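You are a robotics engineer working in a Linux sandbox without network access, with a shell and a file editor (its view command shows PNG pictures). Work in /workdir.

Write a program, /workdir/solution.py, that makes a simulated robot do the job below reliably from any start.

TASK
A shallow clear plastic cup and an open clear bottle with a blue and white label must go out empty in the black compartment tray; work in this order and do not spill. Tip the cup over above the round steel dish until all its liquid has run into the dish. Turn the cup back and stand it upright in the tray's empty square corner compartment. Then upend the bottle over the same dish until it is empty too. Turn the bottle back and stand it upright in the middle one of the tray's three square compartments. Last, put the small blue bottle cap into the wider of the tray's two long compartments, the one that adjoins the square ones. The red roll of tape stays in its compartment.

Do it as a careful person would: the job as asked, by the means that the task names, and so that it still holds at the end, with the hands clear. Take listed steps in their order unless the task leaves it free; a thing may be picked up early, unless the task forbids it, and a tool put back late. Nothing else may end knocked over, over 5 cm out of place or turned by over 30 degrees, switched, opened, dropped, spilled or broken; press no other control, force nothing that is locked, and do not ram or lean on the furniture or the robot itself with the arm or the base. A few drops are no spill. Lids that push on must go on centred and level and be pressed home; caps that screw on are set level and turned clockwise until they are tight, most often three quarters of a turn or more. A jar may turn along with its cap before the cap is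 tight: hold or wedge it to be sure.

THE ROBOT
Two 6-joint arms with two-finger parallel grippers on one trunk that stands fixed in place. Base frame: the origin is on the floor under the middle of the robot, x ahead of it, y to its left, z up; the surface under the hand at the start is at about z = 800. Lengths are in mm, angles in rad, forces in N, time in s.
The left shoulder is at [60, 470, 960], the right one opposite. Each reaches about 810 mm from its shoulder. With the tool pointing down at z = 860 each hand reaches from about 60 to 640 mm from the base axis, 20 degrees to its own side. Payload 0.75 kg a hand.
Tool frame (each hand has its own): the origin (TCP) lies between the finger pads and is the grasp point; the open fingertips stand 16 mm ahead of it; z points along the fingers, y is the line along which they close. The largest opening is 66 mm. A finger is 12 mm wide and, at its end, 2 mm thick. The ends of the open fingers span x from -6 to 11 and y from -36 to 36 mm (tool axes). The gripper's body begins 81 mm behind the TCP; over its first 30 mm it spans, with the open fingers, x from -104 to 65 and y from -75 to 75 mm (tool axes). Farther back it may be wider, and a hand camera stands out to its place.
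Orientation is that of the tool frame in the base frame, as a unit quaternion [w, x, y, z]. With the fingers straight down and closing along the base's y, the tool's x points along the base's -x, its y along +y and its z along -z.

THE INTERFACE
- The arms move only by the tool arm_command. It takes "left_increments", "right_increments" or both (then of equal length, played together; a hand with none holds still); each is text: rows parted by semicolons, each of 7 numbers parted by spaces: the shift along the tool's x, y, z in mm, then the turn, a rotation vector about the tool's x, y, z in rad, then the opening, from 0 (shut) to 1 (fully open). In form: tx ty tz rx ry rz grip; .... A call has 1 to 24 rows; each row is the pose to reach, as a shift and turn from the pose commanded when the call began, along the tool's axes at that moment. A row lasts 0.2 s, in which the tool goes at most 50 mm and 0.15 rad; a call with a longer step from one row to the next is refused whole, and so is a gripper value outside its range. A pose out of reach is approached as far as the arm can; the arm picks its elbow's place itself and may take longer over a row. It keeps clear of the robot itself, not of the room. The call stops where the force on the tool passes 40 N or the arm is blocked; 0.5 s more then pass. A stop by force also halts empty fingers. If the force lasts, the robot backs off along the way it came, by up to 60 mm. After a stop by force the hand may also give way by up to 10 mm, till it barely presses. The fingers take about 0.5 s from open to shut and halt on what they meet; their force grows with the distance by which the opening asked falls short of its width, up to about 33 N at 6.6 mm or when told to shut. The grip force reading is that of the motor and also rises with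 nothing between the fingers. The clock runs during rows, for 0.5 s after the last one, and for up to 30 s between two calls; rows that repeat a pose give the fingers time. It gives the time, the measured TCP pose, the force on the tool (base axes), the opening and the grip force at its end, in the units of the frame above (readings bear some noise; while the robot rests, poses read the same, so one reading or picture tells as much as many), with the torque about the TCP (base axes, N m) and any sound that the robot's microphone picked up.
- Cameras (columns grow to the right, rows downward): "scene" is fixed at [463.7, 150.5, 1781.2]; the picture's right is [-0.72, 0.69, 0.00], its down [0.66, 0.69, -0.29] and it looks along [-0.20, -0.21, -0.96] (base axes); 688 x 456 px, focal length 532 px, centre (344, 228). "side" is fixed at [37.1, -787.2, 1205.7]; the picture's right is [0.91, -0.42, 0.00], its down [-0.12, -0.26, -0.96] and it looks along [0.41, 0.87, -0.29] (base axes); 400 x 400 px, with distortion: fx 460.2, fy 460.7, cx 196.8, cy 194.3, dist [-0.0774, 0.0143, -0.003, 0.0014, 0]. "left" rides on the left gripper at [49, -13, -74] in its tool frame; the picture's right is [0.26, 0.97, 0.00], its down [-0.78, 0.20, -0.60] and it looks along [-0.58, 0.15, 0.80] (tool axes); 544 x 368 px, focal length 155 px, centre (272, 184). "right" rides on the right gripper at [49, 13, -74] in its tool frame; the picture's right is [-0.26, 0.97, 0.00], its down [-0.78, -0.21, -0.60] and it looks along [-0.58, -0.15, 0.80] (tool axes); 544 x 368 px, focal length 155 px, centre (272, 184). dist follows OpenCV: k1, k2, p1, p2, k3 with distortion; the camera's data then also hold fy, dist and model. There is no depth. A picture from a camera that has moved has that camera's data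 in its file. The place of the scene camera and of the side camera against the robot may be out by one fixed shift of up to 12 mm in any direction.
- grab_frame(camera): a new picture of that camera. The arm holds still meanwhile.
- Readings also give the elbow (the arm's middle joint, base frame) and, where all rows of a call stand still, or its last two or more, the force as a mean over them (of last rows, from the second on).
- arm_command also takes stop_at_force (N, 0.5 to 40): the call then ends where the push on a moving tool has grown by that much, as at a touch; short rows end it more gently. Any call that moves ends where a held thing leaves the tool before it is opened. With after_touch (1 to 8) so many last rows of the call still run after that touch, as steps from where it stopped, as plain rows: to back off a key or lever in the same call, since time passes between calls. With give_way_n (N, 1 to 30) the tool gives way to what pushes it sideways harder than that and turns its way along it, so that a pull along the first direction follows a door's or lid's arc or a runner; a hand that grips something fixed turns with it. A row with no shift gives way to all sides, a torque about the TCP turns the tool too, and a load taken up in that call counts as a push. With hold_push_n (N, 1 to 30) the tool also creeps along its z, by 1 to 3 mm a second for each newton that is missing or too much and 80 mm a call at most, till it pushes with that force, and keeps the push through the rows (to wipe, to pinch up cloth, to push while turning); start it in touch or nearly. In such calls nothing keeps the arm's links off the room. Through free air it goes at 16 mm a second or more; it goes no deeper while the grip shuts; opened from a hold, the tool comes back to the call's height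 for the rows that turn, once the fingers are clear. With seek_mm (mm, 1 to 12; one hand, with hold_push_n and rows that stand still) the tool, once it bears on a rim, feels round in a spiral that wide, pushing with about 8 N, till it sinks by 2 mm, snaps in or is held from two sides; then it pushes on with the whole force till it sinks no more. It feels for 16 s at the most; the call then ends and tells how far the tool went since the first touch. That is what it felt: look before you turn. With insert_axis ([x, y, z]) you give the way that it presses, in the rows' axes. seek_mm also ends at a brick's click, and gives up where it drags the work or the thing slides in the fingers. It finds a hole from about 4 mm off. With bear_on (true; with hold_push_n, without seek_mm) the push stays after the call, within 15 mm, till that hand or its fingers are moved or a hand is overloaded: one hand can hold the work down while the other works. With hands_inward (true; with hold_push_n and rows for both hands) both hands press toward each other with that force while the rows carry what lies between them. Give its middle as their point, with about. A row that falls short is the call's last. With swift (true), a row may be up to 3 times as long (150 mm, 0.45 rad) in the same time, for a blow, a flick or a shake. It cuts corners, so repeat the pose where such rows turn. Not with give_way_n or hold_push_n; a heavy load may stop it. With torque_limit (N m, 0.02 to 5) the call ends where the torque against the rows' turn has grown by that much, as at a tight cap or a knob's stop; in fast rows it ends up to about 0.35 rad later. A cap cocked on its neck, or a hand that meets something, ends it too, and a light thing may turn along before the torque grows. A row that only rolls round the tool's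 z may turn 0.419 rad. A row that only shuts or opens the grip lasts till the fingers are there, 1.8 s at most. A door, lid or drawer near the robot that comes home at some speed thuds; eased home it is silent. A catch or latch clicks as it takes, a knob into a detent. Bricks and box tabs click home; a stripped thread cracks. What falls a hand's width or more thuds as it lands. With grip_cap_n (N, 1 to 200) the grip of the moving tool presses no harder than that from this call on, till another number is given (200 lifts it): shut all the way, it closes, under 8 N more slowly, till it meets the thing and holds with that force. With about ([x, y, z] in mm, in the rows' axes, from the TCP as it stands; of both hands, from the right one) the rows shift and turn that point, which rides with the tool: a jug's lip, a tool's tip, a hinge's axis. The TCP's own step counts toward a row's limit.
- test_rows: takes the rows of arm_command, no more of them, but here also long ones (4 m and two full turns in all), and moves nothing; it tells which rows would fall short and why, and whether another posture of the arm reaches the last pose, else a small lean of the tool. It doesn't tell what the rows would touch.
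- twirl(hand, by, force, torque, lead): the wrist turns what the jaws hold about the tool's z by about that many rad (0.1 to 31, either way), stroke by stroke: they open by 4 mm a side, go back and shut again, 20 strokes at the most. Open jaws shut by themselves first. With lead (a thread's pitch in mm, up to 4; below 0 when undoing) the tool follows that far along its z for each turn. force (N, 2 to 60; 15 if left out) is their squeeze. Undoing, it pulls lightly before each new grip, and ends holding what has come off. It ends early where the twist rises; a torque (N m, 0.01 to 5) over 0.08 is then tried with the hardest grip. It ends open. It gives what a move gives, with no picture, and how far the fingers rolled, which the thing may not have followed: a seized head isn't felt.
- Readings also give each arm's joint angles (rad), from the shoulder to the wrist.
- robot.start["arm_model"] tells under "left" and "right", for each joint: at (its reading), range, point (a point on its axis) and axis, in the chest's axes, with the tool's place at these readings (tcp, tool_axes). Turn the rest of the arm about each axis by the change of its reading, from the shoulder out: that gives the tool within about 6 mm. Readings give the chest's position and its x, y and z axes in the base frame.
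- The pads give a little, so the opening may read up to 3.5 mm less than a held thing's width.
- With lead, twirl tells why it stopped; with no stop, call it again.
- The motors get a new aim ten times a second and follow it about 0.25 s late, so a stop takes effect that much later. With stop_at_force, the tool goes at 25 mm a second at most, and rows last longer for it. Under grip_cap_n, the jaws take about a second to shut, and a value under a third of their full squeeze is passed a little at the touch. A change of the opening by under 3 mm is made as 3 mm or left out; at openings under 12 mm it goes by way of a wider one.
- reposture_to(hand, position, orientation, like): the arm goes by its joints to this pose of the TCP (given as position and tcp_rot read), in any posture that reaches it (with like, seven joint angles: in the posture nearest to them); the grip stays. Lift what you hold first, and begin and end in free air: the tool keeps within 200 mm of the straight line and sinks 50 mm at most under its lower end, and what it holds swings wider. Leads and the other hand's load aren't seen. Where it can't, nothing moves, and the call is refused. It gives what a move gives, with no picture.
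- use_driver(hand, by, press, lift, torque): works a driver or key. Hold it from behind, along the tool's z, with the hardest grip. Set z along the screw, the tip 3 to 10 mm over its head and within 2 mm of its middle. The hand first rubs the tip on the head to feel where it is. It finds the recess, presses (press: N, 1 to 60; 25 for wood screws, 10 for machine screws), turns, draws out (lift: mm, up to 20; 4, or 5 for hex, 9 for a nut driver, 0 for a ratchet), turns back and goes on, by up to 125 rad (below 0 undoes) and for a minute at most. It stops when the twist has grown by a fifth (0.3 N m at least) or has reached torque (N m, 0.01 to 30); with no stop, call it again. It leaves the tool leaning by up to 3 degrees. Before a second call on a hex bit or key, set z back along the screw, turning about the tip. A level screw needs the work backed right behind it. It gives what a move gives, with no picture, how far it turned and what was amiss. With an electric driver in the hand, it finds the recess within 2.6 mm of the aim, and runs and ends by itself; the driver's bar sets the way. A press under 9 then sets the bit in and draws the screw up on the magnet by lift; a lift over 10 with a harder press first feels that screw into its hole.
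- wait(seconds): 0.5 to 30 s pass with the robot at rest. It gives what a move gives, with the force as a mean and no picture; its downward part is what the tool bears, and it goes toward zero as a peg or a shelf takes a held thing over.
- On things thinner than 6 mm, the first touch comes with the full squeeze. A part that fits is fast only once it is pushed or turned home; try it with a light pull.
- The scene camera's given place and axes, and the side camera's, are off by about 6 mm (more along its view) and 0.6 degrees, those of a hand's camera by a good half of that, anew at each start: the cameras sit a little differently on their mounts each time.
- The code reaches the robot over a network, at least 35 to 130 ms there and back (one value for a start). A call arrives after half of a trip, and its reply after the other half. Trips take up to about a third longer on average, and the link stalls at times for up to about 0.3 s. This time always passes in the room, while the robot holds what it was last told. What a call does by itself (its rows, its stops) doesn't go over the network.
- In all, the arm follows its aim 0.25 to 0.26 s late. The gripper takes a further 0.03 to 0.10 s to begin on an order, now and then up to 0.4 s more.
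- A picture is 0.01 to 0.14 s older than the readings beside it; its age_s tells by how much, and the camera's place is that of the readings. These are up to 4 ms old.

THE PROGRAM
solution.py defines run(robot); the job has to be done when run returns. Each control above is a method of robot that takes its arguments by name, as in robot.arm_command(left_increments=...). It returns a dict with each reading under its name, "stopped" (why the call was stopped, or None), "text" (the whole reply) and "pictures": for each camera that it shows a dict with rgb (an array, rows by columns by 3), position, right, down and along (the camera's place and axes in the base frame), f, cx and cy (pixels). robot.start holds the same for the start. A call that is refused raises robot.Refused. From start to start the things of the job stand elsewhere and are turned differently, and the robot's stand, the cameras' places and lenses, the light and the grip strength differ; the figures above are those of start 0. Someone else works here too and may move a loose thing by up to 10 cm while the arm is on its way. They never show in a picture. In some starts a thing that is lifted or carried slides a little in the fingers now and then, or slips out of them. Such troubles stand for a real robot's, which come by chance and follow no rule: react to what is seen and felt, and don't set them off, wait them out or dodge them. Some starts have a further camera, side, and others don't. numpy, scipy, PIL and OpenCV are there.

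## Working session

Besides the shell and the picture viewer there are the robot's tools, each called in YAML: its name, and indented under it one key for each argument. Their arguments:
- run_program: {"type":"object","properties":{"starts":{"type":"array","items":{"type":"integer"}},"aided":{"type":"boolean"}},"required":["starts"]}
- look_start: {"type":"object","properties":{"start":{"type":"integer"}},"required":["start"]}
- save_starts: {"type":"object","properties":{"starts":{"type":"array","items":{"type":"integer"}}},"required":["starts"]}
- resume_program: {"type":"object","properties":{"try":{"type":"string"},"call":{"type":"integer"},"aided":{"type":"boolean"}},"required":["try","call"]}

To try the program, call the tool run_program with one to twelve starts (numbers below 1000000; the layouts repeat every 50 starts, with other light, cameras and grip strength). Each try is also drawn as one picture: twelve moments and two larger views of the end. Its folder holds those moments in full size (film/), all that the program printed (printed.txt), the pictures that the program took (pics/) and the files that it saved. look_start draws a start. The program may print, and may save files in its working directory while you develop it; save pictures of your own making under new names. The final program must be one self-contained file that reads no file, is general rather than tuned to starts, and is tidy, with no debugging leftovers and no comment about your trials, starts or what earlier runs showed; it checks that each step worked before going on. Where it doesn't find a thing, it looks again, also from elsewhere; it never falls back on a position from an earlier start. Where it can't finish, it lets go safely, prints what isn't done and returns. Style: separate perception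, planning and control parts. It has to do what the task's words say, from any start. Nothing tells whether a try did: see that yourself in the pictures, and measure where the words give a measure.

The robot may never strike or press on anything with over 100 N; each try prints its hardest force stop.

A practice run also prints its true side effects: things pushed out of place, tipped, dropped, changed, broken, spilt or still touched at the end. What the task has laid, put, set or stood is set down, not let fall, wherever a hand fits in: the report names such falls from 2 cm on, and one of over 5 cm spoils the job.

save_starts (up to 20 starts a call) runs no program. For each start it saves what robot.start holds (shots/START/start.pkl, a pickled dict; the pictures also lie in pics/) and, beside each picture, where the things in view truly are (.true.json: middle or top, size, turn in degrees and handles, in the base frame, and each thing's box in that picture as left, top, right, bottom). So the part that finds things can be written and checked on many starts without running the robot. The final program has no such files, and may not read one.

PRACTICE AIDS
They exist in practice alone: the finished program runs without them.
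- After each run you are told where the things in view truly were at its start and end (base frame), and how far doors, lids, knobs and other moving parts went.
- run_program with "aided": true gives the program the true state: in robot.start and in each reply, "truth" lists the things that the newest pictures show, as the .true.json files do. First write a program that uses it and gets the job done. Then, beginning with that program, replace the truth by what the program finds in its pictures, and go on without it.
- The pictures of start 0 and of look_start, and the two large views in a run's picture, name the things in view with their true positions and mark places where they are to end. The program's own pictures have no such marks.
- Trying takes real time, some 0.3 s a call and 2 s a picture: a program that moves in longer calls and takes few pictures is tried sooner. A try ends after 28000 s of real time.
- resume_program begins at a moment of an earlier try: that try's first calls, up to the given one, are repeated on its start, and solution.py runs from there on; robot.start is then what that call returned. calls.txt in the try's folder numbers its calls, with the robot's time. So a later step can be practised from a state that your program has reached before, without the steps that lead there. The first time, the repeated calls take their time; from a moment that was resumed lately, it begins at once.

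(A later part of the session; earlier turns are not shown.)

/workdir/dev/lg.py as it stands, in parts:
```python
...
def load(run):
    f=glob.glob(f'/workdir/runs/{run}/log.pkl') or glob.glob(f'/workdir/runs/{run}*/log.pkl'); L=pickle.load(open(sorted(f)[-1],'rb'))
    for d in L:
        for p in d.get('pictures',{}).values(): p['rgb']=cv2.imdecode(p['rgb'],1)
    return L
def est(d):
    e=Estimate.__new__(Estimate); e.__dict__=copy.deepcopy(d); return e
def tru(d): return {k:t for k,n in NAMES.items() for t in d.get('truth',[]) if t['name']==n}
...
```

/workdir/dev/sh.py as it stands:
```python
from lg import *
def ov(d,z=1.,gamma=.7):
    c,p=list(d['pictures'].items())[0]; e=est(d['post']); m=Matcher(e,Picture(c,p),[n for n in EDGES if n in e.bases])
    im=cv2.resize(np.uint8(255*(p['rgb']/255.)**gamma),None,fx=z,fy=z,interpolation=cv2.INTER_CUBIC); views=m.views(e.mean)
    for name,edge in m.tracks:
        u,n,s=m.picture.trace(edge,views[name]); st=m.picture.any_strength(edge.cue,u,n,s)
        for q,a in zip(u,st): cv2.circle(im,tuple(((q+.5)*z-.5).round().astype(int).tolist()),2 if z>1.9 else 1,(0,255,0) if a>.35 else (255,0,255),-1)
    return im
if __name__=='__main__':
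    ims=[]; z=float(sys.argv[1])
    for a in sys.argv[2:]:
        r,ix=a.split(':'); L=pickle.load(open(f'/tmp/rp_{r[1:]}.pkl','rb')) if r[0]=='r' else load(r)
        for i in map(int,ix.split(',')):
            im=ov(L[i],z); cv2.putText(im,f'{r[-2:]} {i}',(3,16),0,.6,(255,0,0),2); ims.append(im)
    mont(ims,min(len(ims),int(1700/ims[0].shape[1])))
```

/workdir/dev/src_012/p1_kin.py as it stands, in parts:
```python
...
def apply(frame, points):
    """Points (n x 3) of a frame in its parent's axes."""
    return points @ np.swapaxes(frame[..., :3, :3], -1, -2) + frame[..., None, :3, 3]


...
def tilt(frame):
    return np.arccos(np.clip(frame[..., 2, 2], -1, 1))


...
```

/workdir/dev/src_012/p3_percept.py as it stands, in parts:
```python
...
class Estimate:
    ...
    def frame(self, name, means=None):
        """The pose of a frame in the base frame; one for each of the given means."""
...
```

run_program:
  starts: [0,1,2,3,4,7]
  aided: true

```text
start 0: the program ran to its end; ended at 386 s after 208 calls; force stops 0; side effects: none; picture: runs/014_start0/film.png
truly, at the start (base frame, mm): clear scrap cup middle [460.0, 190.0, 816.0], turned 163.0 degrees; steel dish middle [386.0, -34.0, 818.0], turned -81.0 degrees; tray top [347.0, -156.0, 804.0], turned -90.0 degrees; alcohol bottle middle [390.0, 66.0, 874.0], turned 11.0 degrees; tray top [347.0, -230.0, 804.0], turned -90.0 degrees; lid middle [490.0, 10.0, 808.0], turned -90.0 degrees; tray top [406.0, -230.0, 804.0], turned -90.0 degrees; parts tray middle [385.0, -230.0, 817.0], turned -90.0 degrees; insulating tape middle [347.0, -304.0, 813.0], turned -90.0 degrees; flight battery middle [585.0, 50.0, 814.0], turned -90.0 degrees; blue battery plug middle [585.0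, -79.0, 804.0], turned 0.0 degrees; red lead of the blue battery middle [596.0, -25.0, 804.0]; black lead of the blue battery middle [606.0, -25.0, 803.0]
truly, at the end (base frame, mm): clear scrap cup middle [348.0, -154.0, 825.0], turned 141.0 degrees; steel dish middle [386.0, -34.0, 818.0], turned -81.0 degrees; tray top [347.0, -155.0, 804.0], turned -90.0 degrees; alcohol bottle middle [351.0, -227.0, 878.0], turned 21.0 degrees; tray top [347.0, -229.0, 804.0], turned -90.0 degrees; lid middle [406.0, -156.0, 812.0], turned 27.0 degrees; tray top [407.0, -229.0, 804.0], turned -90.0 degrees; stubby screwdriver middle [460.0, 570.0, 816.0], turned -110.0 degrees; marker pen middle [330.0, 610.0, 809.0], turned -80.0 degrees; insulating tape middle [348.0, -303.0, 813.0], turned -90.0 degrees; tail tricopter motor middle [627.0, -533.0, 866.0], turned to -0.0 degrees (shut 0.0, open 360.0); circuit board middle [565.0, 480.0, 804.0], turned -90.0 degrees; throttle stick middle [614.0, 353.0, 849.0], turned to -26.0 degrees (shut -26.0, open 26.0); parts tray middle [385.0, -229.0, 817.0], turned -90.0 degrees; clockwise spare propeller middle [390.0, -710.0, 803.0], turned -78.0 degrees; anticlockwise spare propeller middle [330.0, -710.0, 803.0], turned -96.0 degrees
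truly, parts that move: tail tricopter motor turns from 0 (shut) to 360 (open) degrees: -0 at the start, -0 to -0 on the way, -0 at the end; throttle stick turns from -26 (shut) to 26 (open) degrees: -26 at the start, -26 to -26 on the way, -26 at the end; arming switch slides from 0 (shut) to 10 (open) mm: 0 at the start, 0 to 0 on the way, 0 at the end; pitch stick turns from -26 (shut) to 26 (open) degrees: 0 at the start, 0 to 0 on the way, 0 at the end; flight camera turns from 0 (shut) to 50 (open) degrees: 17 at the start, 17 to 17 on the way, 17 at the end; radio power switch slides from 0 (shut) to 10 (open) mm: 0 at the start, 0 to 0 on the way, 0 at the end; right tricopter motor turns from 0 (shut) to 360 (open) degrees: -0 at the start, -0 to -0 on the way, -0 at the end; front left motor turns from 0 (shut) to 360 (open) degrees: -0 at the start, -0 to -0 on the way, -0 at the end
cup: the cup isn't where it was
bottle: the bottle isn't where it was
cap: the right hand can't get at the cap
Done.

start 1: the program ran to its end; ended at 414 s after 222 calls; force stops 0; side effects: none; picture: runs/014_start1/film.png
truly, at the start (base frame, mm): clear scrap cup middle [274.0, 277.0, 816.0], turned 163.0 degrees; steel dish middle [281.0, 27.0, 818.0], turned 59.0 degrees; tray top [297.0, -156.0, 804.0], turned -90.0 degrees; alcohol bottle middle [458.0, 152.0, 874.0], turned -136.0 degrees; tray top [297.0, -230.0, 804.0], turned -90.0 degrees; lid middle [440.0, 10.0, 808.0], turned -90.0 degrees; tray top [356.0, -230.0, 804.0], turned -90.0 degrees; parts tray middle [335.0, -230.0, 817.0], turned -90.0 degrees; insulating tape middle [297.0, -304.0, 813.0], turned -90.0 degrees; flight battery middle [535.0, 50.0, 814.0], turned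 -90.0 degrees; arming switch middle [529.0, 270.0, 840.0], slid to 0.0 (shut 0.0, open 10.0); red lead of the blue battery middle [546.0, -25.0, 804.0]; pitch stick middle [573.0, 267.0, 851.0], turned to 0.0 degrees (shut -26.0, open 26.0); blue battery plug middle [535.0, -79.0, 804.0], turned 0.0 degrees; black lead of the blue battery middle [556.0, -25.0, 803.0]; beeper switch middle [529.0, 360.0, 840.0], slid to 0.0 (shut 0.0, open 10.0)
truly, at the end (base frame, mm): clear scrap cup middle [296.0, -152.0, 822.0], turned -76.0 degrees; steel dish middle [281.0, 27.0, 818.0], turned 59.0 degrees; tray top [297.0, -154.0, 804.0], turned -90.0 degrees; alcohol bottle middle [298.0, -229.0, 878.0], turned -66.0 degrees; lid middle [354.0, -288.0, 812.0], turned 31.0 degrees; tray top [356.0, -228.0, 804.0], turned -90.0 degrees; stubby screwdriver middle [410.0, 570.0, 816.0], turned -110.0 degrees; tail tricopter motor middle [577.0, -533.0, 866.0], turned to -0.0 degrees (shut 0.0, open 360.0); beeper switch middle [529.0, 360.0, 840.0], slid to 0.0 (shut 0.0, open 10.0); marker pen middle [280.0, 610.0, 809.0], turned -80.0 degrees; circuit board middle [515.0, 480.0, 804.0], turned -90.0 degrees; insulating tape middle [297.0, -302.0, 813.0], turned -90.0 degrees; throttle stick middle [564.0, 353.0, 849.0], turned to -26.0 degrees (shut -26.0, open 26.0); arming switch middle [529.0, 270.0, 840.0], slid to 0.0 (shut 0.0, open 10.0); radio power switch middle [577.0, 315.0, 840.0], slid to 0.0 (shut 0.0, open 10.0); parts tray middle [335.0, -228.0, 817.0], turned -90.0 degrees
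truly, parts that move: arming switch slides from 0 (shut) to 10 (open) mm: 0 at the start, 0 to 0 on the way, 0 at the end; pitch stick turns from -26 (shut) to 26 (open) degrees: 0 at the start, 0 to 0 on the way, 0 at the end; beeper switch slides from 0 (shut) to 10 (open) mm: 0 at the start, 0 to 0 on the way, 0 at the end; tail tricopter motor turns from 0 (shut) to 360 (open) degrees: -0 at the start, -0 to -0 on the way, -0 at the end; throttle stick turns from -26 (shut) to 26 (open) degrees: -26 at the start, -26 to -26 on the way, -26 at the end; radio power switch slides from 0 (shut) to 10 (open) mm: 0 at the start, 0 to 0 on the way, 0 at the end; right tricopter motor turns from 0 (shut) to 360 (open) degrees: -0 at the start, -0 to -0 on the way, -0 at the end; flight camera turns from 0 (shut) to 50 (open) degrees: 17 at the start, 17 to 17 on the way, 17 at the end
cup: the dish isn't where it was
Done.

start 2: the program ran to its end; ended at 208 s after 93 calls; force stops 0; side effects: none; picture: runs/014_start2/film.png
truly, at the start (base frame, mm): clear scrap cup middle [307.0, 145.0, 816.0], turned -168.0 degrees; steel dish middle [363.0, 32.0, 818.0], turned -90.0 degrees; tray top [297.0, -156.0, 804.0], turned -90.0 degrees; alcohol bottle middle [437.0, 159.0, 874.0], turned -178.0 degrees; tray top [297.0, -230.0, 804.0], turned -90.0 degrees; lid middle [440.0, 10.0, 808.0], turned -90.0 degrees; tray top [356.0, -230.0, 804.0], turned -90.0 degrees; parts tray middle [335.0, -230.0, 817.0], turned -90.0 degrees; insulating tape middle [297.0, -304.0, 813.0], turned -90.0 degrees; flight battery middle [535.0, 50.0, 814.0], turned -90.0 degrees; red lead of the blue battery middle [546.0, -25.0, 804.0]; blue battery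 plug middle [535.0, -79.0, 804.0], turned 0.0 degrees; black lead of the blue battery middle [556.0, -25.0, 803.0]; pitch stick middle [573.0, 267.0, 851.0], turned to 0.0 degrees (shut -26.0, open 26.0); right tricopter motor middle [610.0, -279.0, 822.0], turned to -0.0 degrees (shut 0.0, open 360.0); beeper switch middle [529.0, 360.0, 840.0], slid to 0.0 (shut 0.0, open 10.0)
truly, at the end (base frame, mm): clear scrap cup middle [303.0, -171.0, 834.0], turned 124.0 degrees; steel dish middle [311.0, -49.0, 818.0], turned -84.0 degrees; tray top [301.0, -165.0, 804.0], turned -92.0 degrees; alcohol bottle middle [437.0, 159.0, 874.0], turned -178.0 degrees; tray top [299.0, -239.0, 804.0], turned -92.0 degrees; lid middle [440.0, 10.0, 808.0], turned -90.0 degrees; tray top [358.0, -241.0, 804.0], turned -92.0 degrees; stubby screwdriver middle [410.0, 570.0, 816.0], turned -110.0 degrees; tail tricopter motor middle [577.0, -533.0, 866.0], turned to -0.0 degrees (shut 0.0, open 360.0); circuit board middle [515.0, 480.0, 804.0], turned -90.0 degrees; throttle stick middle [564.0, 353.0, 849.0], turned to -26.0 degrees (shut -26.0, open 26.0); marker pen middle [280.0, 610.0, 809.0], turned -80.0 degrees; insulating tape middle [296.0, -313.0, 813.0], turned -92.0 degrees; parts tray middle [337.0, -240.0, 817.0], turned -92.0 degrees; pitch stick middle [573.0, 267.0, 851.0], turned to 0.0 degrees (shut -26.0, open 26.0); radio transmitter middle [569.0, 310.0, 818.0], turned -90.0 degrees
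truly, parts that move: pitch stick turns from -26 (shut) to 26 (open) degrees: 0 at the start, 0 to 0 on the way, 0 at the end; right tricopter motor turns from 0 (shut) to 360 (open) degrees: -0 at the start, -0 to -0 on the way, -0 at the end; beeper switch slides from 0 (shut) to 10 (open) mm: 0 at the start, 0 to 0 on the way, 0 at the end; throttle stick turns from -26 (shut) to 26 (open) degrees: -26 at the start, -26 to -26 on the way, -26 at the end; tail tricopter motor turns from 0 (shut) to 360 (open) degrees: -0 at the start, -0 to -0 on the way, -0 at the end; left tricopter motor turns from 0 (shut) to 360 (open) degrees: -0 at the start, -0 to -0 on the way, -0 at the end; board holder thumbscrew turns from 0 (shut) to 300 (open) degrees: 300 at the start, 300 to 300 on the way, 300 at the end
cup: the dish isn't where it was
cup: neither hand can bring the cup to the tray
cup: neither hand can bring the cup to the tray
cup: neither hand can bring the cup to the tray
cup: neither hand can bring the cup to the tray
cup: neither hand can bring the cup to the tray
cup: neither hand can bring the cup to the tray
cup: neither hand can bring the cup to the tray
Not done: empty the bottle; put the cup in its compartment; put the bottle in its compartment; put the cap in its compartment.

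start 3: the program ran to its end; ended at 514 s after 282 calls; force stops 0; side effects: none; picture: runs/014_start3/film.png
truly, at the start (base frame, mm): clear scrap cup middle [356.0, 360.0, 816.0], turned 4.0 degrees; steel dish middle [329.0, 136.0, 818.0], turned 159.0 degrees; tray top [347.0, -56.0, 804.0], turned -90.0 degrees; alcohol bottle middle [516.0, 207.0, 874.0], turned 139.0 degrees; tray top [347.0, -130.0, 804.0], turned -90.0 degrees; lid middle [490.0, 110.0, 808.0], turned -90.0 degrees; tray top [406.0, -130.0, 804.0], turned -90.0 degrees; parts tray middle [385.0, -130.0, 817.0], turned -90.0 degrees; insulating tape middle [347.0, -204.0, 813.0], turned -90.0 degrees; flight battery middle [585.0, 150.0, 814.0], turned -90.0 degrees; blue battery plug middle [585.0, 21.0, 804.0], turned 0.0 degrees; red lead of the blue battery middle [596.0, 75.0, 804.0]; black lead of the blue battery middle [606.0, 75.0, 803.0]
truly, at the end (base frame, mm): clear scrap cup middle [347.0, -58.0, 826.0], turned -141.0 degrees; steel dish middle [329.0, 136.0, 818.0], turned 159.0 degrees; tray top [347.0, -59.0, 804.0], turned -89.0 degrees; alcohol bottle middle [339.0, -137.0, 878.0], turned 139.0 degrees; tray top [348.0, -133.0, 804.0], turned -89.0 degrees; lid middle [406.0, -193.0, 812.0], turned 10.0 degrees; tray top [407.0, -133.0, 804.0], turned -89.0 degrees; clockwise spare propeller middle [390.0, -610.0, 803.0], turned -78.0 degrees; anticlockwise spare propeller middle [330.0, -610.0, 803.0], turned -96.0 degrees; flight battery middle [490.0, -610.0, 814.0], turned -90.0 degrees; tail tricopter motor middle [627.0, -433.0, 866.0], turned to -0.0 degrees (shut 0.0, open 360.0); pitch stick middle [623.0, 367.0, 851.0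], turned to 0.0 degrees (shut -26.0, open 26.0); stubby screwdriver middle [460.0, 670.0, 816.0], turned -110.0 degrees; circuit board middle [565.0, 580.0, 804.0], turned -90.0 degrees; radio transmitter middle [619.0, 410.0, 818.0], turned -90.0 degrees; marker pen middle [330.0, 710.0, 809.0], turned -80.0 degrees
truly, parts that move: tail tricopter motor turns from 0 (shut) to 360 (open) degrees: -0 at the start, -0 to -0 on the way, -0 at the end; pitch stick turns from -26 (shut) to 26 (open) degrees: 0 at the start, 0 to 0 on the way, 0 at the end; throttle stick turns from -26 (shut) to 26 (open) degrees: -26 at the start, -26 to -26 on the way, -26 at the end; beeper switch slides from 0 (shut) to 10 (open) mm: 0 at the start, 0 to 0 on the way, 0 at the end; right tricopter motor turns from 0 (shut) to 360 (open) degrees: -0 at the start, -0 to -0 on the way, -0 at the end; arming switch slides from 0 (shut) to 10 (open) mm: 0 at the start, 0 to 0 on the way, 0 at the end; radio power switch slides from 0 (shut) to 10 (open) mm: 0 at the start, 0 to 0 on the way, 0 at the end; front left motor turns from 0 (shut) to 360 (open) degrees: -0 at the start, -0 to -0 on the way, -0 at the end
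cup: the cup isn't in the fingers
bottle: the bottle isn't in the fingers
cap: the cap isn't in the fingers
Done.

start 4: the program ran to its end; ended at 387 s after 210 calls; force stops 0; side effects: none; picture: runs/014_start4/film.png
truly, at the start (base frame, mm): clear scrap cup middle [361.0, 222.0, 816.0], turned 85.0 degrees; steel dish middle [289.0, 87.0, 818.0], turned 75.0 degrees; tray top [297.0, -56.0, 804.0], turned -90.0 degrees; alcohol bottle middle [476.0, 173.0, 874.0], turned -176.0 degrees; tray top [297.0, -130.0, 804.0], turned -90.0 degrees; lid middle [440.0, 110.0, 808.0], turned -90.0 degrees; tray top [356.0, -130.0, 804.0], turned -90.0 degrees; parts tray middle [335.0, -130.0, 817.0], turned -90.0 degrees; insulating tape middle [297.0, -204.0, 813.0], turned -90.0 degrees; arming switch middle [529.0, 370.0, 840.0], slid to 0.0 (shut 0.0, open 10.0); flight battery middle [535.0, 150.0, 814.0], turned -90.0 degrees; pitch stick middle [573.0, 367.0, 851.0], turned to 0.0 degrees (shut -26.0, open 26.0); red lead of the blue battery middle [546.0, 75.0, 804.0]; radio transmitter middle [569.0, 410.0, 818.0], turned -90.0 degrees; throttle stick middle [564.0, 453.0, 849.0], turned to -26.0 degrees (shut -26.0, open 26.0); blue battery plug middle [535.0, 22.0, 804.0], turned 0.0 degrees
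truly, at the end (base frame, mm): clear scrap cup middle [296.0, -53.0, 822.0], turned -77.0 degrees; steel dish middle [289.0, 87.0, 818.0], turned 75.0 degrees; tray top [297.0, -54.0, 804.0], turned -90.0 degrees; alcohol bottle middle [295.0, -130.0, 878.0], turned -162.0 degrees; tray top [297.0, -128.0, 804.0], turned -90.0 degrees; lid middle [355.0, -188.0, 812.0], turned 52.0 degrees; tray top [356.0, -128.0, 804.0], turned -90.0 degrees; tail tricopter motor middle [577.0, -433.0, 866.0], turned to -0.0 degrees (shut 0.0, open 360.0); throttle stick middle [564.0, 453.0, 849.0], turned to -26.0 degrees (shut -26.0, open 26.0); arming switch middle [529.0, 370.0, 840.0], slid to 0.0 (shut 0.0, open 10.0); flight battery middle [440.0, -610.0, 814.0], turned -90.0 degrees; clockwise spare propeller middle [340.0, -610.0, 803.0], turned -78.0 degrees; pitch stick middle [573.0, 367.0, 851.0], turned to 0.0 degrees (shut -26.0, open 26.0); anticlockwise spare propeller middle [280.0, -610.0, 803.0], turned -96.0 degrees; radio transmitter middle [569.0, 410.0, 818.0], turned -90.0 degrees; circuit board middle [515.0, 580.0, 804.0], turned -90.0 degrees
truly, parts that move: arming switch slides from 0 (shut) to 10 (open) mm: 0 at the start, 0 to 0 on the way, 0 at the end; pitch stick turns from -26 (shut) to 26 (open) degrees: 0 at the start, 0 to 0 on the way, 0 at the end; throttle stick turns from -26 (shut) to 26 (open) degrees: -26 at the start, -26 to -26 on the way, -26 at the end; tail tricopter motor turns from 0 (shut) to 360 (open) degrees: -0 at the start, -0 to -0 on the way, -0 at the end; right tricopter motor turns from 0 (shut) to 360 (open) degrees: -0 at the start, -0 to -0 on the way, -0 at the end; flight camera turns from 0 (shut) to 50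 (open) degrees: 17 at the start, 17 to 17 on the way, 17 at the end; radio power switch slides from 0 (shut) to 10 (open) mm: 0 at the start, 0 to 0 on the way, 0 at the end; front left motor turns from 0 (shut) to 360 (open) degrees: -0 at the start, -0 to -0 on the way, -0 at the end
cap: injected: it left the tool
Done.

start 7: the program ran to its end; ended at 466 s after 247 calls; force stops 0; side effects: none; picture: runs/014_start7/film.png
truly, at the start (base frame, mm): clear scrap cup middle [409.0, 234.0, 816.0], turned -34.0 degrees; steel dish middle [361.0, 10.0, 818.0], turned 10.0 degrees; tray top [347.0, -106.0, 804.0], turned -90.0 degrees; alcohol bottle middle [473.0, 121.0, 874.0], turned -177.0 degrees; tray top [347.0, -180.0, 804.0], turned -90.0 degrees; lid middle [490.0, 60.0, 808.0], turned -90.0 degrees; tray top [406.0, -180.0, 804.0], turned -90.0 degrees; parts tray middle [385.0, -180.0, 817.0], turned -90.0 degrees; insulating tape middle [347.0, -254.0, 813.0], turned -90.0 degrees; flight battery middle [585.0, 100.0, 814.0], turned -90.0 degrees; red lead of the blue battery middle [596.0, 25.0, 804.0]
truly, at the end (base frame, mm): clear scrap cup middle [348.0, -103.0, 824.0], turned 44.0 degrees; steel dish middle [361.0, 10.0, 818.0], turned 10.0 degrees; tray top [348.0, -105.0, 804.0], turned -90.0 degrees; alcohol bottle middle [349.0, -179.0, 878.0], turned 158.0 degrees; lid middle [406.0, -238.0, 812.0], turned 30.0 degrees; tray top [407.0, -179.0, 804.0], turned -90.0 degrees; stubby screwdriver middle [460.0, 620.0, 816.0], turned -110.0 degrees; tail tricopter motor middle [627.0, -483.0, 866.0], turned to -0.0 degrees (shut 0.0, open 360.0); marker pen middle [330.0, 660.0, 809.0], turned -80.0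 degrees; throttle stick middle [614.0, 403.0, 849.0], turned to -26.0 degrees (shut -26.0, open 26.0); clockwise spare propeller middle [390.0, -660.0, 803.0], turned -78.0 degrees; anticlockwise spare propeller middle [330.0, -660.0, 803.0], turned -96.0 degrees; circuit board middle [565.0, 530.0, 804.0], turned -90.0 degrees; flight battery middle [490.0, -660.0, 814.0], turned -90.0 degrees; insulating tape middle [348.0, -253.0, 813.0], turned -90.0 degrees; pitch stick middle [623.0, 317.0, 851.0], turned to 0.0 degrees (shut -26.0, open 26.0)
truly, parts that move: throttle stick turns from -26 (shut) to 26 (open) degrees: -26 at the start, -26 to -26 on the way, -26 at the end; pitch stick turns from -26 (shut) to 26 (open) degrees: 0 at the start, 0 to 0 on the way, 0 at the end; arming switch slides from 0 (shut) to 10 (open) mm: 0 at the start, 0 to 0 on the way, 0 at the end; beeper switch slides from 0 (shut) to 10 (open) mm: 0 at the start, 0 to 0 on the way, 0 at the end; radio power switch slides from 0 (shut) to 10 (open) mm: 0 at the start, 0 to 0 on the way, 0 at the end; flight camera turns from 0 (shut) to 50 (open) degrees: 17 at the start, 17 to 17 on the way, 17 at the end; right tricopter motor turns from 0 (shut) to 360 (open) degrees: -0 at the start, -0 to -0 on the way, -0 at the end; tail tricopter motor turns from 0 (shut) to 360 (open) degrees: -0 at the start, -0 to -0 on the way, -0 at the end
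cup: the cup isn't where it was
bottle: the bottle isn't where it was
cap: the cap isn't where it was
Done.
```

```bash
cd /workdir/dev; export OMP_NUM_THREADS=1 OPENBLAS_NUM_THREADS=1; python tl.py 014; python lg.py 014_start2 5 75 | cut -c1-230
```

```text
start0 |14 cup l45 <15 INJ shift cup 60 -50> <25 aside cup> <33 TROUBLE the cup isn't where it was> |44 cup l39 p4.13/103 let@100 -38,73,35t1 |107 cup r90 |126 bottle r17 <127 INJ shift bottle -40 70> <137 aside bottle> <145 TROUBLE the bottle isn't where it was> |156 bottle r23 p2.92/138 let@209 -37,2,80t2 |218 cap r67 <219 INJ shift cap 30 30> <222 TROUBLE the right hand can't get at the cap> |232 cap r60 let@274 19,73,16t8 || END -37,75,25t4 -34,2,78t0 21,73,12t0
start1 |14 cup l53 <31 INJ shift dish 50 60> <46 aside dish> <52 TROUBLE the dish isn't where it was> p0.91/115 <93 MOVED tray[-1  3  0]t0> <95 MOVED tray[ 0 -2  0]t0> let@97 -38,74,30t2 |104 cup r90 |128 bottle l23 p2.89/138 <152 INJ shift tray 40 -60> let@186 -6,360,75t2 |196 bottle r23 let@227 -37,1,79t2 |235 cap r67 let@271 19,-60,12t2 || END -39,76,22t2 -37,-1,78t0 19,-60,12t0
start2 |14 cup r60 <15 INJ shift cup -15 12> <18 MOVED dish[-52 -81   0]t0> <44 aside dish> <51 TROUBLE the dish isn't where it was> p0.91/115 <99 MOVED tray[ 2 -1  0]t0> <104 MOVED tray[-1 -7  0]t0> let@108 -35,67,39t19 <108 MOVED tray[ 1 -2  0]t0> |119 cup r90 <143 TROUBLE neither hand can bring the cup to the tray> <145 TROUBLE neither hand can bring the cup to the tray> <147 TROUBLE neither hand can bring the cup to the tray> <149 TROUBLE neither hand can bring the cup to the tray> <151 TROUBLE neither hand can bring the cup to the tray> <153 TROUBLE neither hand can bring the cup to the tray> <155 TROUBLE neither hand can bring the cup to the tray> || END -36,68,34t31 86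,402,74t0 94,253,8t0
start3 |14 cup l60 <31 INJ stay> let@32 None <35 TROUBLE the cup isn't in the fingers> |45 cup l53 p1.34/115 <93 MOVED tray[ 0 -2  0]t0> let@94 -38,73,32t1 |101 cup r90 |121 bottle l23 <137 INJ stay> let@138 -38,73,32t1 <144 TROUBLE the bottle isn't in the fingers> |153 bottle l17 p2.87/138 let@212 -41,0,83t5 |220 cap l82 <235 INJ stay> let@236 -41,0,83t5 <239 TROUBLE the cap isn't in the fingers> |248 cap l74 let@285 9,182,9t3 |292 cap r74 let@328 19,-60,13t3 || END -38,76,26t2 -47,-3,78t0 19,-60,12t0
start4 |14 cup l60 p0.76/115 let@58 -38,76,28t1 |65 cup r90 <75 MOVED tray[0 2 0]t0> |84 bottle l23 <100 INJ slide (0, 0, 15)> let@101 -38,76,28t1 <104 MOVED bottle[ 0  0 14]t0> <107 slid bottle> <108 MOVED bottle[ -5   7 -13]t5> |116 bottle l17 p2.86/138 let@178 -39,-2,78t1 |187 cap l82 <204 INJ drop [416.    79.34 859.42]> let@205 83,208,49t1 <207 TROUBLE injected: it left the tool> |217 cap r60 let@249 19,-61,14t11 || END -39,75,22t1 -40,-2,78t0 20,-60,12t0
start7 |14 cup l60 <19 INJ shift cup 30 40> <28 aside cup> <36 TROUBLE the cup isn't where it was> |46 cup l53 p0.86/115 let@94 -38,75,31t1 |101 cup r90 |121 bottle r23 <126 INJ shift bottle 40 -30> <135 aside bottle> <144 TROUBLE the bottle isn't where it was> |156 bottle l23 p2.9/139 let@201 -37,1,79t1 |209 cap l74 <214 INJ shift cap -30 40> <223 aside cap> <229 TROUBLE the cap isn't where it was> |242 cap l67 let@277 -32,309,10t3 |283 cap r60 let@318 19,-60,15t9 || END -38,76,24t3 -37,0,78t0 20,-59,12t0
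5 ## retry tray 0 1.0
6 ## search cup scene 0.96 [302. 158.]
7 ## retry cup 0 1.0
8 ## search bottle scene 0.82 [432.4 170.8]
9 ## retry bottle 0 1.0
10 ## search cap scene 0.79 [435.6  22. ]
11 ## retry cap 0 1.0
12 ## search dish scene 0.83 [358.   45.2]
13 ## retry dish 0 0.84
14 ## errand cup right 59.83
15 ## INJ shift cup -15 12
16 right  tray 0.95/22[-1 4 1] cap 1.00/5[-2 3 1] 0.94
18   t29 r [1.  0.8 0.3] [ 2 -2  3 -6  1  3] F17 g65.9
19 right  cup 0.92/72[-10  8  1] 0.69
20 ## amiss bottle 0.32/38 dish 0.00/5
22   t35 r [-0.4  0.3  0.4] [ 0  1 -3 -6  3  8] F23 g32.1
23 right  cup 0.92/64[-11  8  1] 0.83
24 ## amiss bottle 0.14/7
25   t39 r [-0.6  0.6 -0.4] [-2 -3  6  5 -4 -6] F20 g32.1
26 right  cup 0.98/59[-12  7  1] 0.83
27 ## amiss bottle 0.00/2
28   t41 r [2.  1.7 8.1] [ 2  9  8  2 -6  0] F23 g32.1
29   t42 r [-0.4 -0.9 -0.8] [ 0  0 -1  2 -4  0] F5 g32.1
31 ## gripped cup 2.8
32 right  cup 0.95/43[-11  7  1] 
33 ## amiss bottle 0.33/3
34   t47 r [-0.4 -0.   3.7] [ 0  8 -4 -2  0  2] F8 g2.8
35 right  cup 0.95/41[-11  7 -1] 
36 ## amiss bottle 0.12/8
37   t52 r [ 0.3 -1.  -2.2] [ 1 -3 -1  2 -1 -3] F19 g2.7
38 right  cup 0.97/40[-10  9  1] 
39 ## retry dish 0.08 0.08
40 ## amiss dish 0.08/25 cap 0.06/16
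41 scene  tray 0.98/60[ 3 -3 1] bottle 1.00/70[ 1 -4 0] cap 1.00/24[ 1 -5 0] 
42 ## retry dish 0.04 0.26
43 ## amiss dish 0.04/27 cup 0.06/34
44 ## aside dish
45   t58 r [-0.9  0.9 -3.5] [-4 -6 -7 -2 17 -4] F16 g2.7
46 right  cup 0.98/41[-9 10 1] 
47 ## amiss cap 0.00/6
48 scene  tray 0.88/52[ 3 -3 1] bottle 1.00/70[ 1 -4 0] cap 1.00/24[ 1 -5 0] 
49 ## retry dish 0.0 0.04
50 ## amiss dish 0.00/54 cup 0.19/36
51 ## TROUBLE the dish isn't where it was
53 scene  tray 0.88/52[ 0 -3 2] cup 1.00/36[ 2 -2 7] bottle 1.00/70[-2 -3 0] cap 1.00/24[-1 -4 1] 
54 ## retry cup 0.22 1.0
55 ## search dish scene 0.4 [318.  -45.2]
56 ## retry dish 0.0 None
57 ## amiss dish 0.00/54
58   t66 r [ 0.6 -0.5 -1.8] [  0  -3   0   8   1 -11] F9 g2.7
60   t75 r [ 0.9  0.3 -1.7] [ 2 -4 -1 -5  2  2] F6 g2.2
61 scene  tray 0.97/62 bottle 1.00/70[-2 -3 0] cap 1.00/24[-1 -4 1] dish 0.77/56[ 0 -4 1] 
62 ## search dish scene 0.68 [311.6 -52.4]
63 ## retry dish 0.02 0.77
65   t88 r [ 1.  -0.5  0.7] [ 1  3 -3  7  4 -7] F6 g2.2
66 right  cup 0.83/46[-8 9 0] dish 0.65/20[-10  8  1] 
67 ## retry cup 0.33 0.83
68 ## retry dish 0.0 0.65
69 scene  tray 0.84/58[-1 -3 2] bottle 1.00/70[-2 -3 0] cap 1.00/24[-2 -4 1] 
70 ## amiss dish 0.27/26 cup 0.24/33
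71   t93 r [-1.1  0.6 -1.9] [-3 -6  3  2 -3 -2] F8 g2.2
72 right  cup 0.89/45[-9 8 -1] dish 0.62/21[-9 10 1] 
73 scene  tray 0.85/62[-1 -2 3] bottle 1.00/70[-2 -3 1] cap 1.00/24[-2 -4 1] 
74 ## amiss dish 0.21/38 cup 0.25/36
75 ## pour cup 0.91 115.15
```

View /workdir/runs/014_start2/film.png

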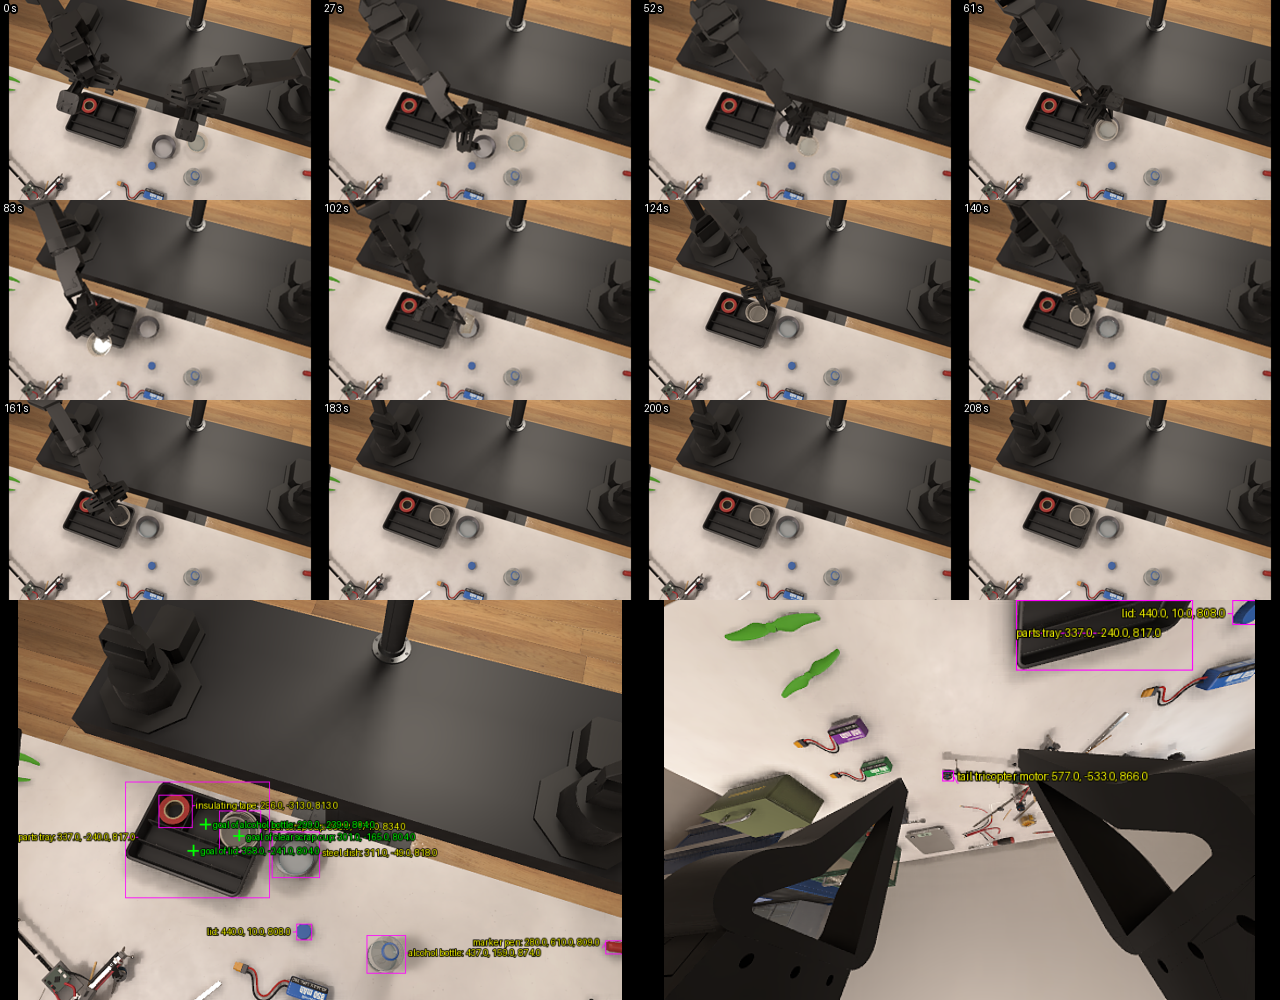

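```bash
cd /workdir/dev; export OMP_NUM_THREADS=1 OPENBLAS_NUM_THREADS=1; python lg.py 014_start2 76 143 | cut -c1-200; echo; python lg.py 014_start4 98 116 | cut -c1-200; echo;  python lg.py 014_start3 198 219 | cut -c1-200
```

```text
76   t97 r [0.8 0.5 0.8] [ 0  1 -1  8  5 -8] F8 g2.1
78   t105 r [0.6 0.8 0.6] [-3  1  2 -8 -4  6] F6 g2.1
80 right  cup 0.89/44[-10 11  0] bottle 0.39/38[-2 -3 2] dish 0.53/19[-10 12  2] 
81 ## tilt 116.61
83   t120 r [ 0.3 -0.3  2.4] [-1  5 -1  5 -3  0] F16 g2.1
84 right  tray 1.00/1[-1 -2 4] cup 0.91/45[-11 11  2] dish 0.73/22[-9 13 3] 
85   t123 r [1.  0.5 1. ] [ 0 -1  6 -1 -7  4] F7 g2.1
86 right  tray 0.85/13[-1 -2 3] cup 0.98/44[-7 12 3] 
87 ## amiss dish 0.22/9
88 scene  tray 0.91/57[-1 -2 4] bottle 1.00/70[-2 -3 2] cap 1.00/24[-2 -4 2] 
89 ## amiss dish 0.32/56 cup 0.23/47
90 ## goal cup [-38.5   74.5   10.28]
91   t126 r [ 0.6 -0.7  0.3] [ 0  1 -1  6 -2 -8] F7 g2.1
92 right  tray 0.92/12[-1 -2 3] cup 0.95/44[-7 13 2] 
93 ## amiss dish 0.00/3
94 scene  tray 0.89/55[-1 -2 4] bottle 1.00/70[-2 -3 2] cap 1.00/24[-2 -4 2] 
95 ## amiss dish 0.36/56 cup 0.20/49
96   t128 r [1.1 1.6 5.4] [ 3 13  1 -1  4 18] F12 g2.5
97   t129 r [1.  2.6 5.1] [ 1 10  3  4  4 12] F12 g2.5
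98   t130 r [0.5 1.9 3.4] [-1  6  3  4  0 13] F13 g2.5
99   t132 r [0.8 1.5 3.2] [-1  5  3  7 -2 12] F14 g2.7
100 right  tray 1.00/10[-3 -1 4] cup 0.93/44[-7 12 2] 
101 scene  tray 0.89/53[-2 -1 4] bottle 1.00/70[-2 -3 2] cap 1.00/24[-2 -4 2] 
102 ## amiss dish 0.34/56 cup 0.09/44
103   t134 r [1.4 3.9 6.9] [ 1 13  6 -3  3 26] F13 g5.3
104   t136 r [-0.4  1.3  1.4] [-2  3  0  7  3 25] F12 g5.9
105   t137 r [0.2 1.6 2.4] [-1  5  0 12  4 15] F3 g6.0
106   t138 r [0.5 1.  1.5] [-2  1  5 -3 -6 17] F11 g5.9
109   t143 r [ 0.3 -1.2 -2.8] [ 2 -5 -3  2  2  4] F9 g12.9
110 right  tray 1.00/24[-7 11 4] dish 0.67/18[-9 11 3] 
111 ## amiss cap 0.00/10 cup 0.47/60
112   t149 r [ 0.8  0.1 -0.7] [ 2 -2 -1 -4  4  3] F8 g12.9
114 scene  tray 0.98/62[-4 -2 3] cup 0.71/59[-6 4 -9] bottle 1.00/70[-3 -3 2] cap 1.00/24[-3 -4 2] dish 0.75/56[-2 -2 3] 
115 ## search tray scene 0.92 [ 332.91 -242.5 ]
116 ## retry tray 0.42 0.98
117 ## search dish scene 0.73 [309.2 -51.6]
118 ## retry dish 0.36 0.75
119 ## errand cup right 90.0
120 right  tray 0.92/25[-2 -1 4] cap 1.00/10[-2 -4 3] 0.94
121   t159 r [-1.7 -3.6 -5.7] [  3  -7 -12  -1   2   1] F7 g65.9
122 right  tray 0.50/26[-4 0 5] bottle 0.51/84[-3 -2 2] cap 0.86/29[-3 -2 4] dish 0.45/22[-3 -1 4] 0.58
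123 ## retry cup 0.34 0.4
124 ## amiss cup 0.34/62
125 scene  tray 0.98/51[-4 0 5] cup 0.97/29[-7 5 -8] bottle 1.00/70[-3 -2 2] cap 1.00/24[-3 -2 4] dish 0.80/56[-2 -1 4] 
127   t165 r [-0.8 -0.5 -1.7] [ -1  -7   5  -1 -10  -1] F12 g0.0
128   t166 r [-0.2  0.3 -0.3] [-1  0  0 -1  1 -1] F10 g0.0
129 right  tray 1.00/15[-4 0 5] cup 0.67/27[-7 8 -5] 
130   t168 r [ 0.3 -0.6 -0.9] [ 1  1 -5  1  8 -2] F6 g0.0
131 right  tray 1.00/10[-5 1 5] cup 0.57/30[-7 11 -5] 
132 ## retry cup 0.3 0.57
133   t170 r [-0.7 -1.7 -0.7] [ 1  3 -9  0  6  2] F13 g0.0
134   t171 r [ 0.2 -0.4 -1.1] [ 1 -3 -1  0  2  2] F10 g0.0
135   t173 r [ 1.7  4.3 10.4] [ -2  21  10  -3 -12  -2] F19 g0.0
137   t176 r [0.2 0.4 2.3] [ 0  3  5  0 -7  1] F9 g0.0
138 right  tray 1.00/18[-5 2 5] 
139 ## amiss cup 0.39/33
140   t181 r [-0.1 -0.2 -1.2] [-1 -4  1  2 -4 -1] F7 g0.0
142 scene  tray 0.98/62[-5 0 6] cup 0.78/55[-8 5 -6] bottle 1.00/70[-3 -2 3] cap 1.00/24[-4 -2 4] dish 0.75/56[-3 -1 4] 
143 ## TROUBLE neither hand can bring the cup to the tray

98 ## gripped bottle 50.4
99 left  tray 1.00/13 bottle 0.62/64[-2 1 1] cap 1.00/7[-4 2 0] 
100 ## INJ slide (0, 0, 15)
102   t164 l [ 2.  -1.   2.4] [  0   3   9  -2 -12   3] F11 g62.6
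104   t167 l [ 2.1 -0.2  2.3] [ -1   0   4 -16   5  14] F15 g50.0
105 left  tray 1.00/4 bottle 0.45/64[ 4 -5 3] 
106 ## retry bottle 0.25 0.45
107 ## slid bottle
108   t169 l [2.1 0.9 2.8] [ 3  1 -1 -1 15 -3] F2 g50.0
110   t174 l [-0.2 -0.6 -2.7] [ 0 -8  1  6  3 -3] F16 g65.9
111 left  tray 1.00/20 bottle 0.54/84[-1 -1 0] cap 1.00/27[-3 1 0] 0.86
113   t181 l [ 2.6 -0.2  0.7] [-1 -6  7  0  3  4] F8 g65.9
115 scene  tray 1.00/62 cup 1.00/48[-3 1 1] bottle 0.99/70[-3 1 0] cap 1.00/24[-3 1 0] dish 0.79/56[-2 2 0] 
116 ## errand bottle left 17.0

198   t327 l [-0.4 -0.3  0.9] [-1  1 -1  5  1 -6] F22 g51.0
199 left  tray 1.00/15[-2 2 1] cup 1.00/12[-2 2 -1] 
200 ## retry bottle 0.34 0.34
201 ## amiss bottle 0.34/62
202 scene  tray 0.96/53[-2 2 1] cup 1.00/42[-2 1 -1] bottle 0.85/62[-1 5 -4] cap 1.00/24[-3 1 -1] dish 0.77/56[-3 1 0] 
203   t330 l [ 0.3  0.8 -1.6] [ 1  1 -4 -1 -3 -4] F6 g51.0
204   t332 l [-0.5 -1.7  2. ] [-1  0  4  5 -2 -2] F4 g51.0
205   t333 l [-0.9 -0.1 -1.1] [-1  0 -3  2 -2 -6] F15 g51.0
206 left  tray 1.00/18[-3 2 1] cup 0.80/20[-2 1 -1] 
207 ## retry bottle 0.23 0.34
208 ## amiss bottle 0.23/61
209 scene  tray 0.93/56[-2 2 1] cup 1.00/38[-2 1 -1] bottle 0.81/62[ 0 6 -5] cap 1.00/24[-3 1 -1] dish 0.79/56[-3 1 0] 
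210   t336 l [-0.6 -0.   0.3] [-1  1 -3  3  0 -5] F10 g51.0
213   t341 l [ 0.8 -0.3  2.5] [ 0  0  4  3  8 -3] F23 g66.0
214 left  tray 0.80/35[-3 2 1] cup 0.63/52[-1 1 -2] bottle 0.38/81[ 0 2 -1] cap 0.67/24[-4 1 -1] 1.00
216   t351 l [ 1.9 -0.9 -3. ] [ 0 -9 -1 -4  4  3] F9 g66.0
218 scene  tray 1.00/60 cup 1.00/48[-2 1 -2] bottle 0.71/68[-2 3 -1] cap 1.00/24[-4 1 -1] dish 0.79/56[-3 1 0] 
219 scene  tray 1.00/60 cup 1.00/48[-2 1 -2] bottle 0.78/69[-2 3 -2] cap 1.00/24[-3 1 -1] dish 0.79/56[-3 1 0] 
```

```bash
cd /workdir/dev; export OMP_NUM_THREADS=1 OPENBLAS_NUM_THREADS=1; python tl.py 01[01] | sed -e 's/.*bottle \([lr][0-9]*\) p[^l]*let@[0-9]* \([^ ]*\) .*END [^ ]* \([^ ]*\).*/\1 \2 -> \3/' | tr '\n' ';'; echo; cat > ih.py <<'E'
"""in-hand truth against estimate"""
from lg import *
L=load(sys.argv[1]); name=sys.argv[2]
for i,d in enumerate(L):
    if 'post' in d and d['post']['parents'].get(name)=='grip':
        e=est(d['post']); T=tru(d); m=d['match']; c=list(d['pictures'])[0]; h=e.parents['grip']
        s=f"{i} {c[0]} {m['shares'].get(name,0):.2f}/{m['counts'].get(name,0)} grip{e.mean[e.slots['grip']][:3].round(1)}{np.degrees(e.mean[e.slots['grip']][3:]).round(0)}"
        if name in T: s+=f" err{(apply(e.frame(name),np.array([[0,0,T[name]['size'][2]/2]]))[0]-T[name]['centre']).round(0)} tilt {np.degrees(tilt(e.frame(name))):.0f}/{T[name]['tilt']}"
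        print(s)
E
python ih.py 014_start3 bottle; python sh.py 1 014_start3:169,172,199,206,181,192
```

```text
r23 -37,0,78t1 -> -37,-1,78t0;start11 |14 cup l60 p0.68/115 let@59 -40,74,29t1 |67 bottle l23 <100 TROUBLE the bottle can't be lined up with the dish> p2.85/138 let@139 -38,0,82t1 |147 cap l74 let@179 48,190,9t3 |186 cap r67 let@219 21,-60,14t6 || END -40,75,26t1 -45,2,78t0 21,-60,12t0;l23 -40,1,81t1 -> -47,6,78t0;r23 -38,-1,81t3 -> -34,-1,78t0;l23 -37,0,84t1 -> -40,3,78t0;r23 -36,1,79t3 -> -32,2,78t0;l23 -38,0,80t1 -> -38,-2,78t0;r23 -38,4,78t1 -> -37,4,78t0;r23 -36,2,81t2 -> -35,4,78t0;l23 -39,1,81t1 -> -38,-1,78t0;l23 -38,1,80t1 -> -37,-1,78t0;l23 -37,2,80t2 -> -39,3,78t0;r23 -36,3,79t1 -> -34,4,78t0;l23 -38,-1,83t1 -> -37,-3,78t0;r17 -38,3,81t2 -> -35,3,78t0;l23 -39,3,79t2 -> -37,0,78t0;r23 -37,1,81t1 -> -36,3,78t0;l23 -36,-1,85t3 -> -34,-4,78t0;
136 l 0.67/63 grip[-0.2  0.2 -0.8][ 0.  1. -0.] err[-4.  1. -1.] tilt 1/0
171 l 0.60/62 grip[-1.2 -0.3 -0.4][-1.  2.  0.] err[-5.  2. -2.] tilt 2/0
173 l 0.66/61 grip[-1.5 -0.3 -0.5][-0.  1.  0.] err[-5.  2. -2.] tilt 2/0
175 l 0.51/61 grip[-1.6 -0.2 -0.6][-1.  1. -0.] err[-4.  3. -2.] tilt 7/7
176 s 0.84/63 grip[-1.4 -0.4 -0.4][0. 1. 0.] err[-4.  2. -2.] tilt 8/7
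183 l 0.59/61 grip[ 0.6 -0.1 -0.2][ 0.  2. -0.] err[-4.  0. -0.] tilt 139/138
188 l 0.52/61 grip[-0.7  0.2 -0.2][-0.  1. -0.] err[-3.  2. -1.] tilt 8/8
191 l 0.00/0 grip[-0.7  0.2 -0.2][-0.  1. -0.] err[-1.  2. -1.] tilt 0/2
194 s 0.76/62 grip[-1.4  0.3 -0.9][ 2. -1. -0.] err[-1.  3. -3.] tilt 3/2
199 l 0.00/0 grip[-1.4  0.3 -0.9][ 2. -1. -0.] err[-1.  3. -2.] tilt 0/2
202 s 0.85/62 grip[-2.   1.  -3.2][ 4. -1. -0.] err[-1.  5. -4.] tilt 2/2
206 l 0.00/0 grip[-2.5  0.8 -2.6][ 5. -1. -0.] err[-0.  5. -4.] tilt 0/5
209 s 0.81/62 grip[-3.   1.2 -3.4][ 5. -0. -0.] err[-0.  6. -5.] tilt 1/5Traceback (most recent call last):
  File "/workdir/dev/sh.py", line 14, in <module>
    im=ov(L[i],z); cv2.putText(im,f'{r[-2:]} {i}',(3,16),0,.6,(255,0,0),2); ims.append(im)
  File "/workdir/dev/sh.py", line 3, in ov
    c,p=list(d['pictures'].items())[0]; e=est(d['post']); m=Matcher(e,Picture(c,p),[n for n in EDGES if n in e.bases])
             ~^^^^^^^^^^^^
KeyError: 'pictures'
```

```bash
cd /workdir/dev; export OMP_NUM_THREADS=1 OPENBLAS_NUM_THREADS=1; python sh.py 1 014_start3:171,188,191,199,206 014_start4:105
```

```text
(no output)
```

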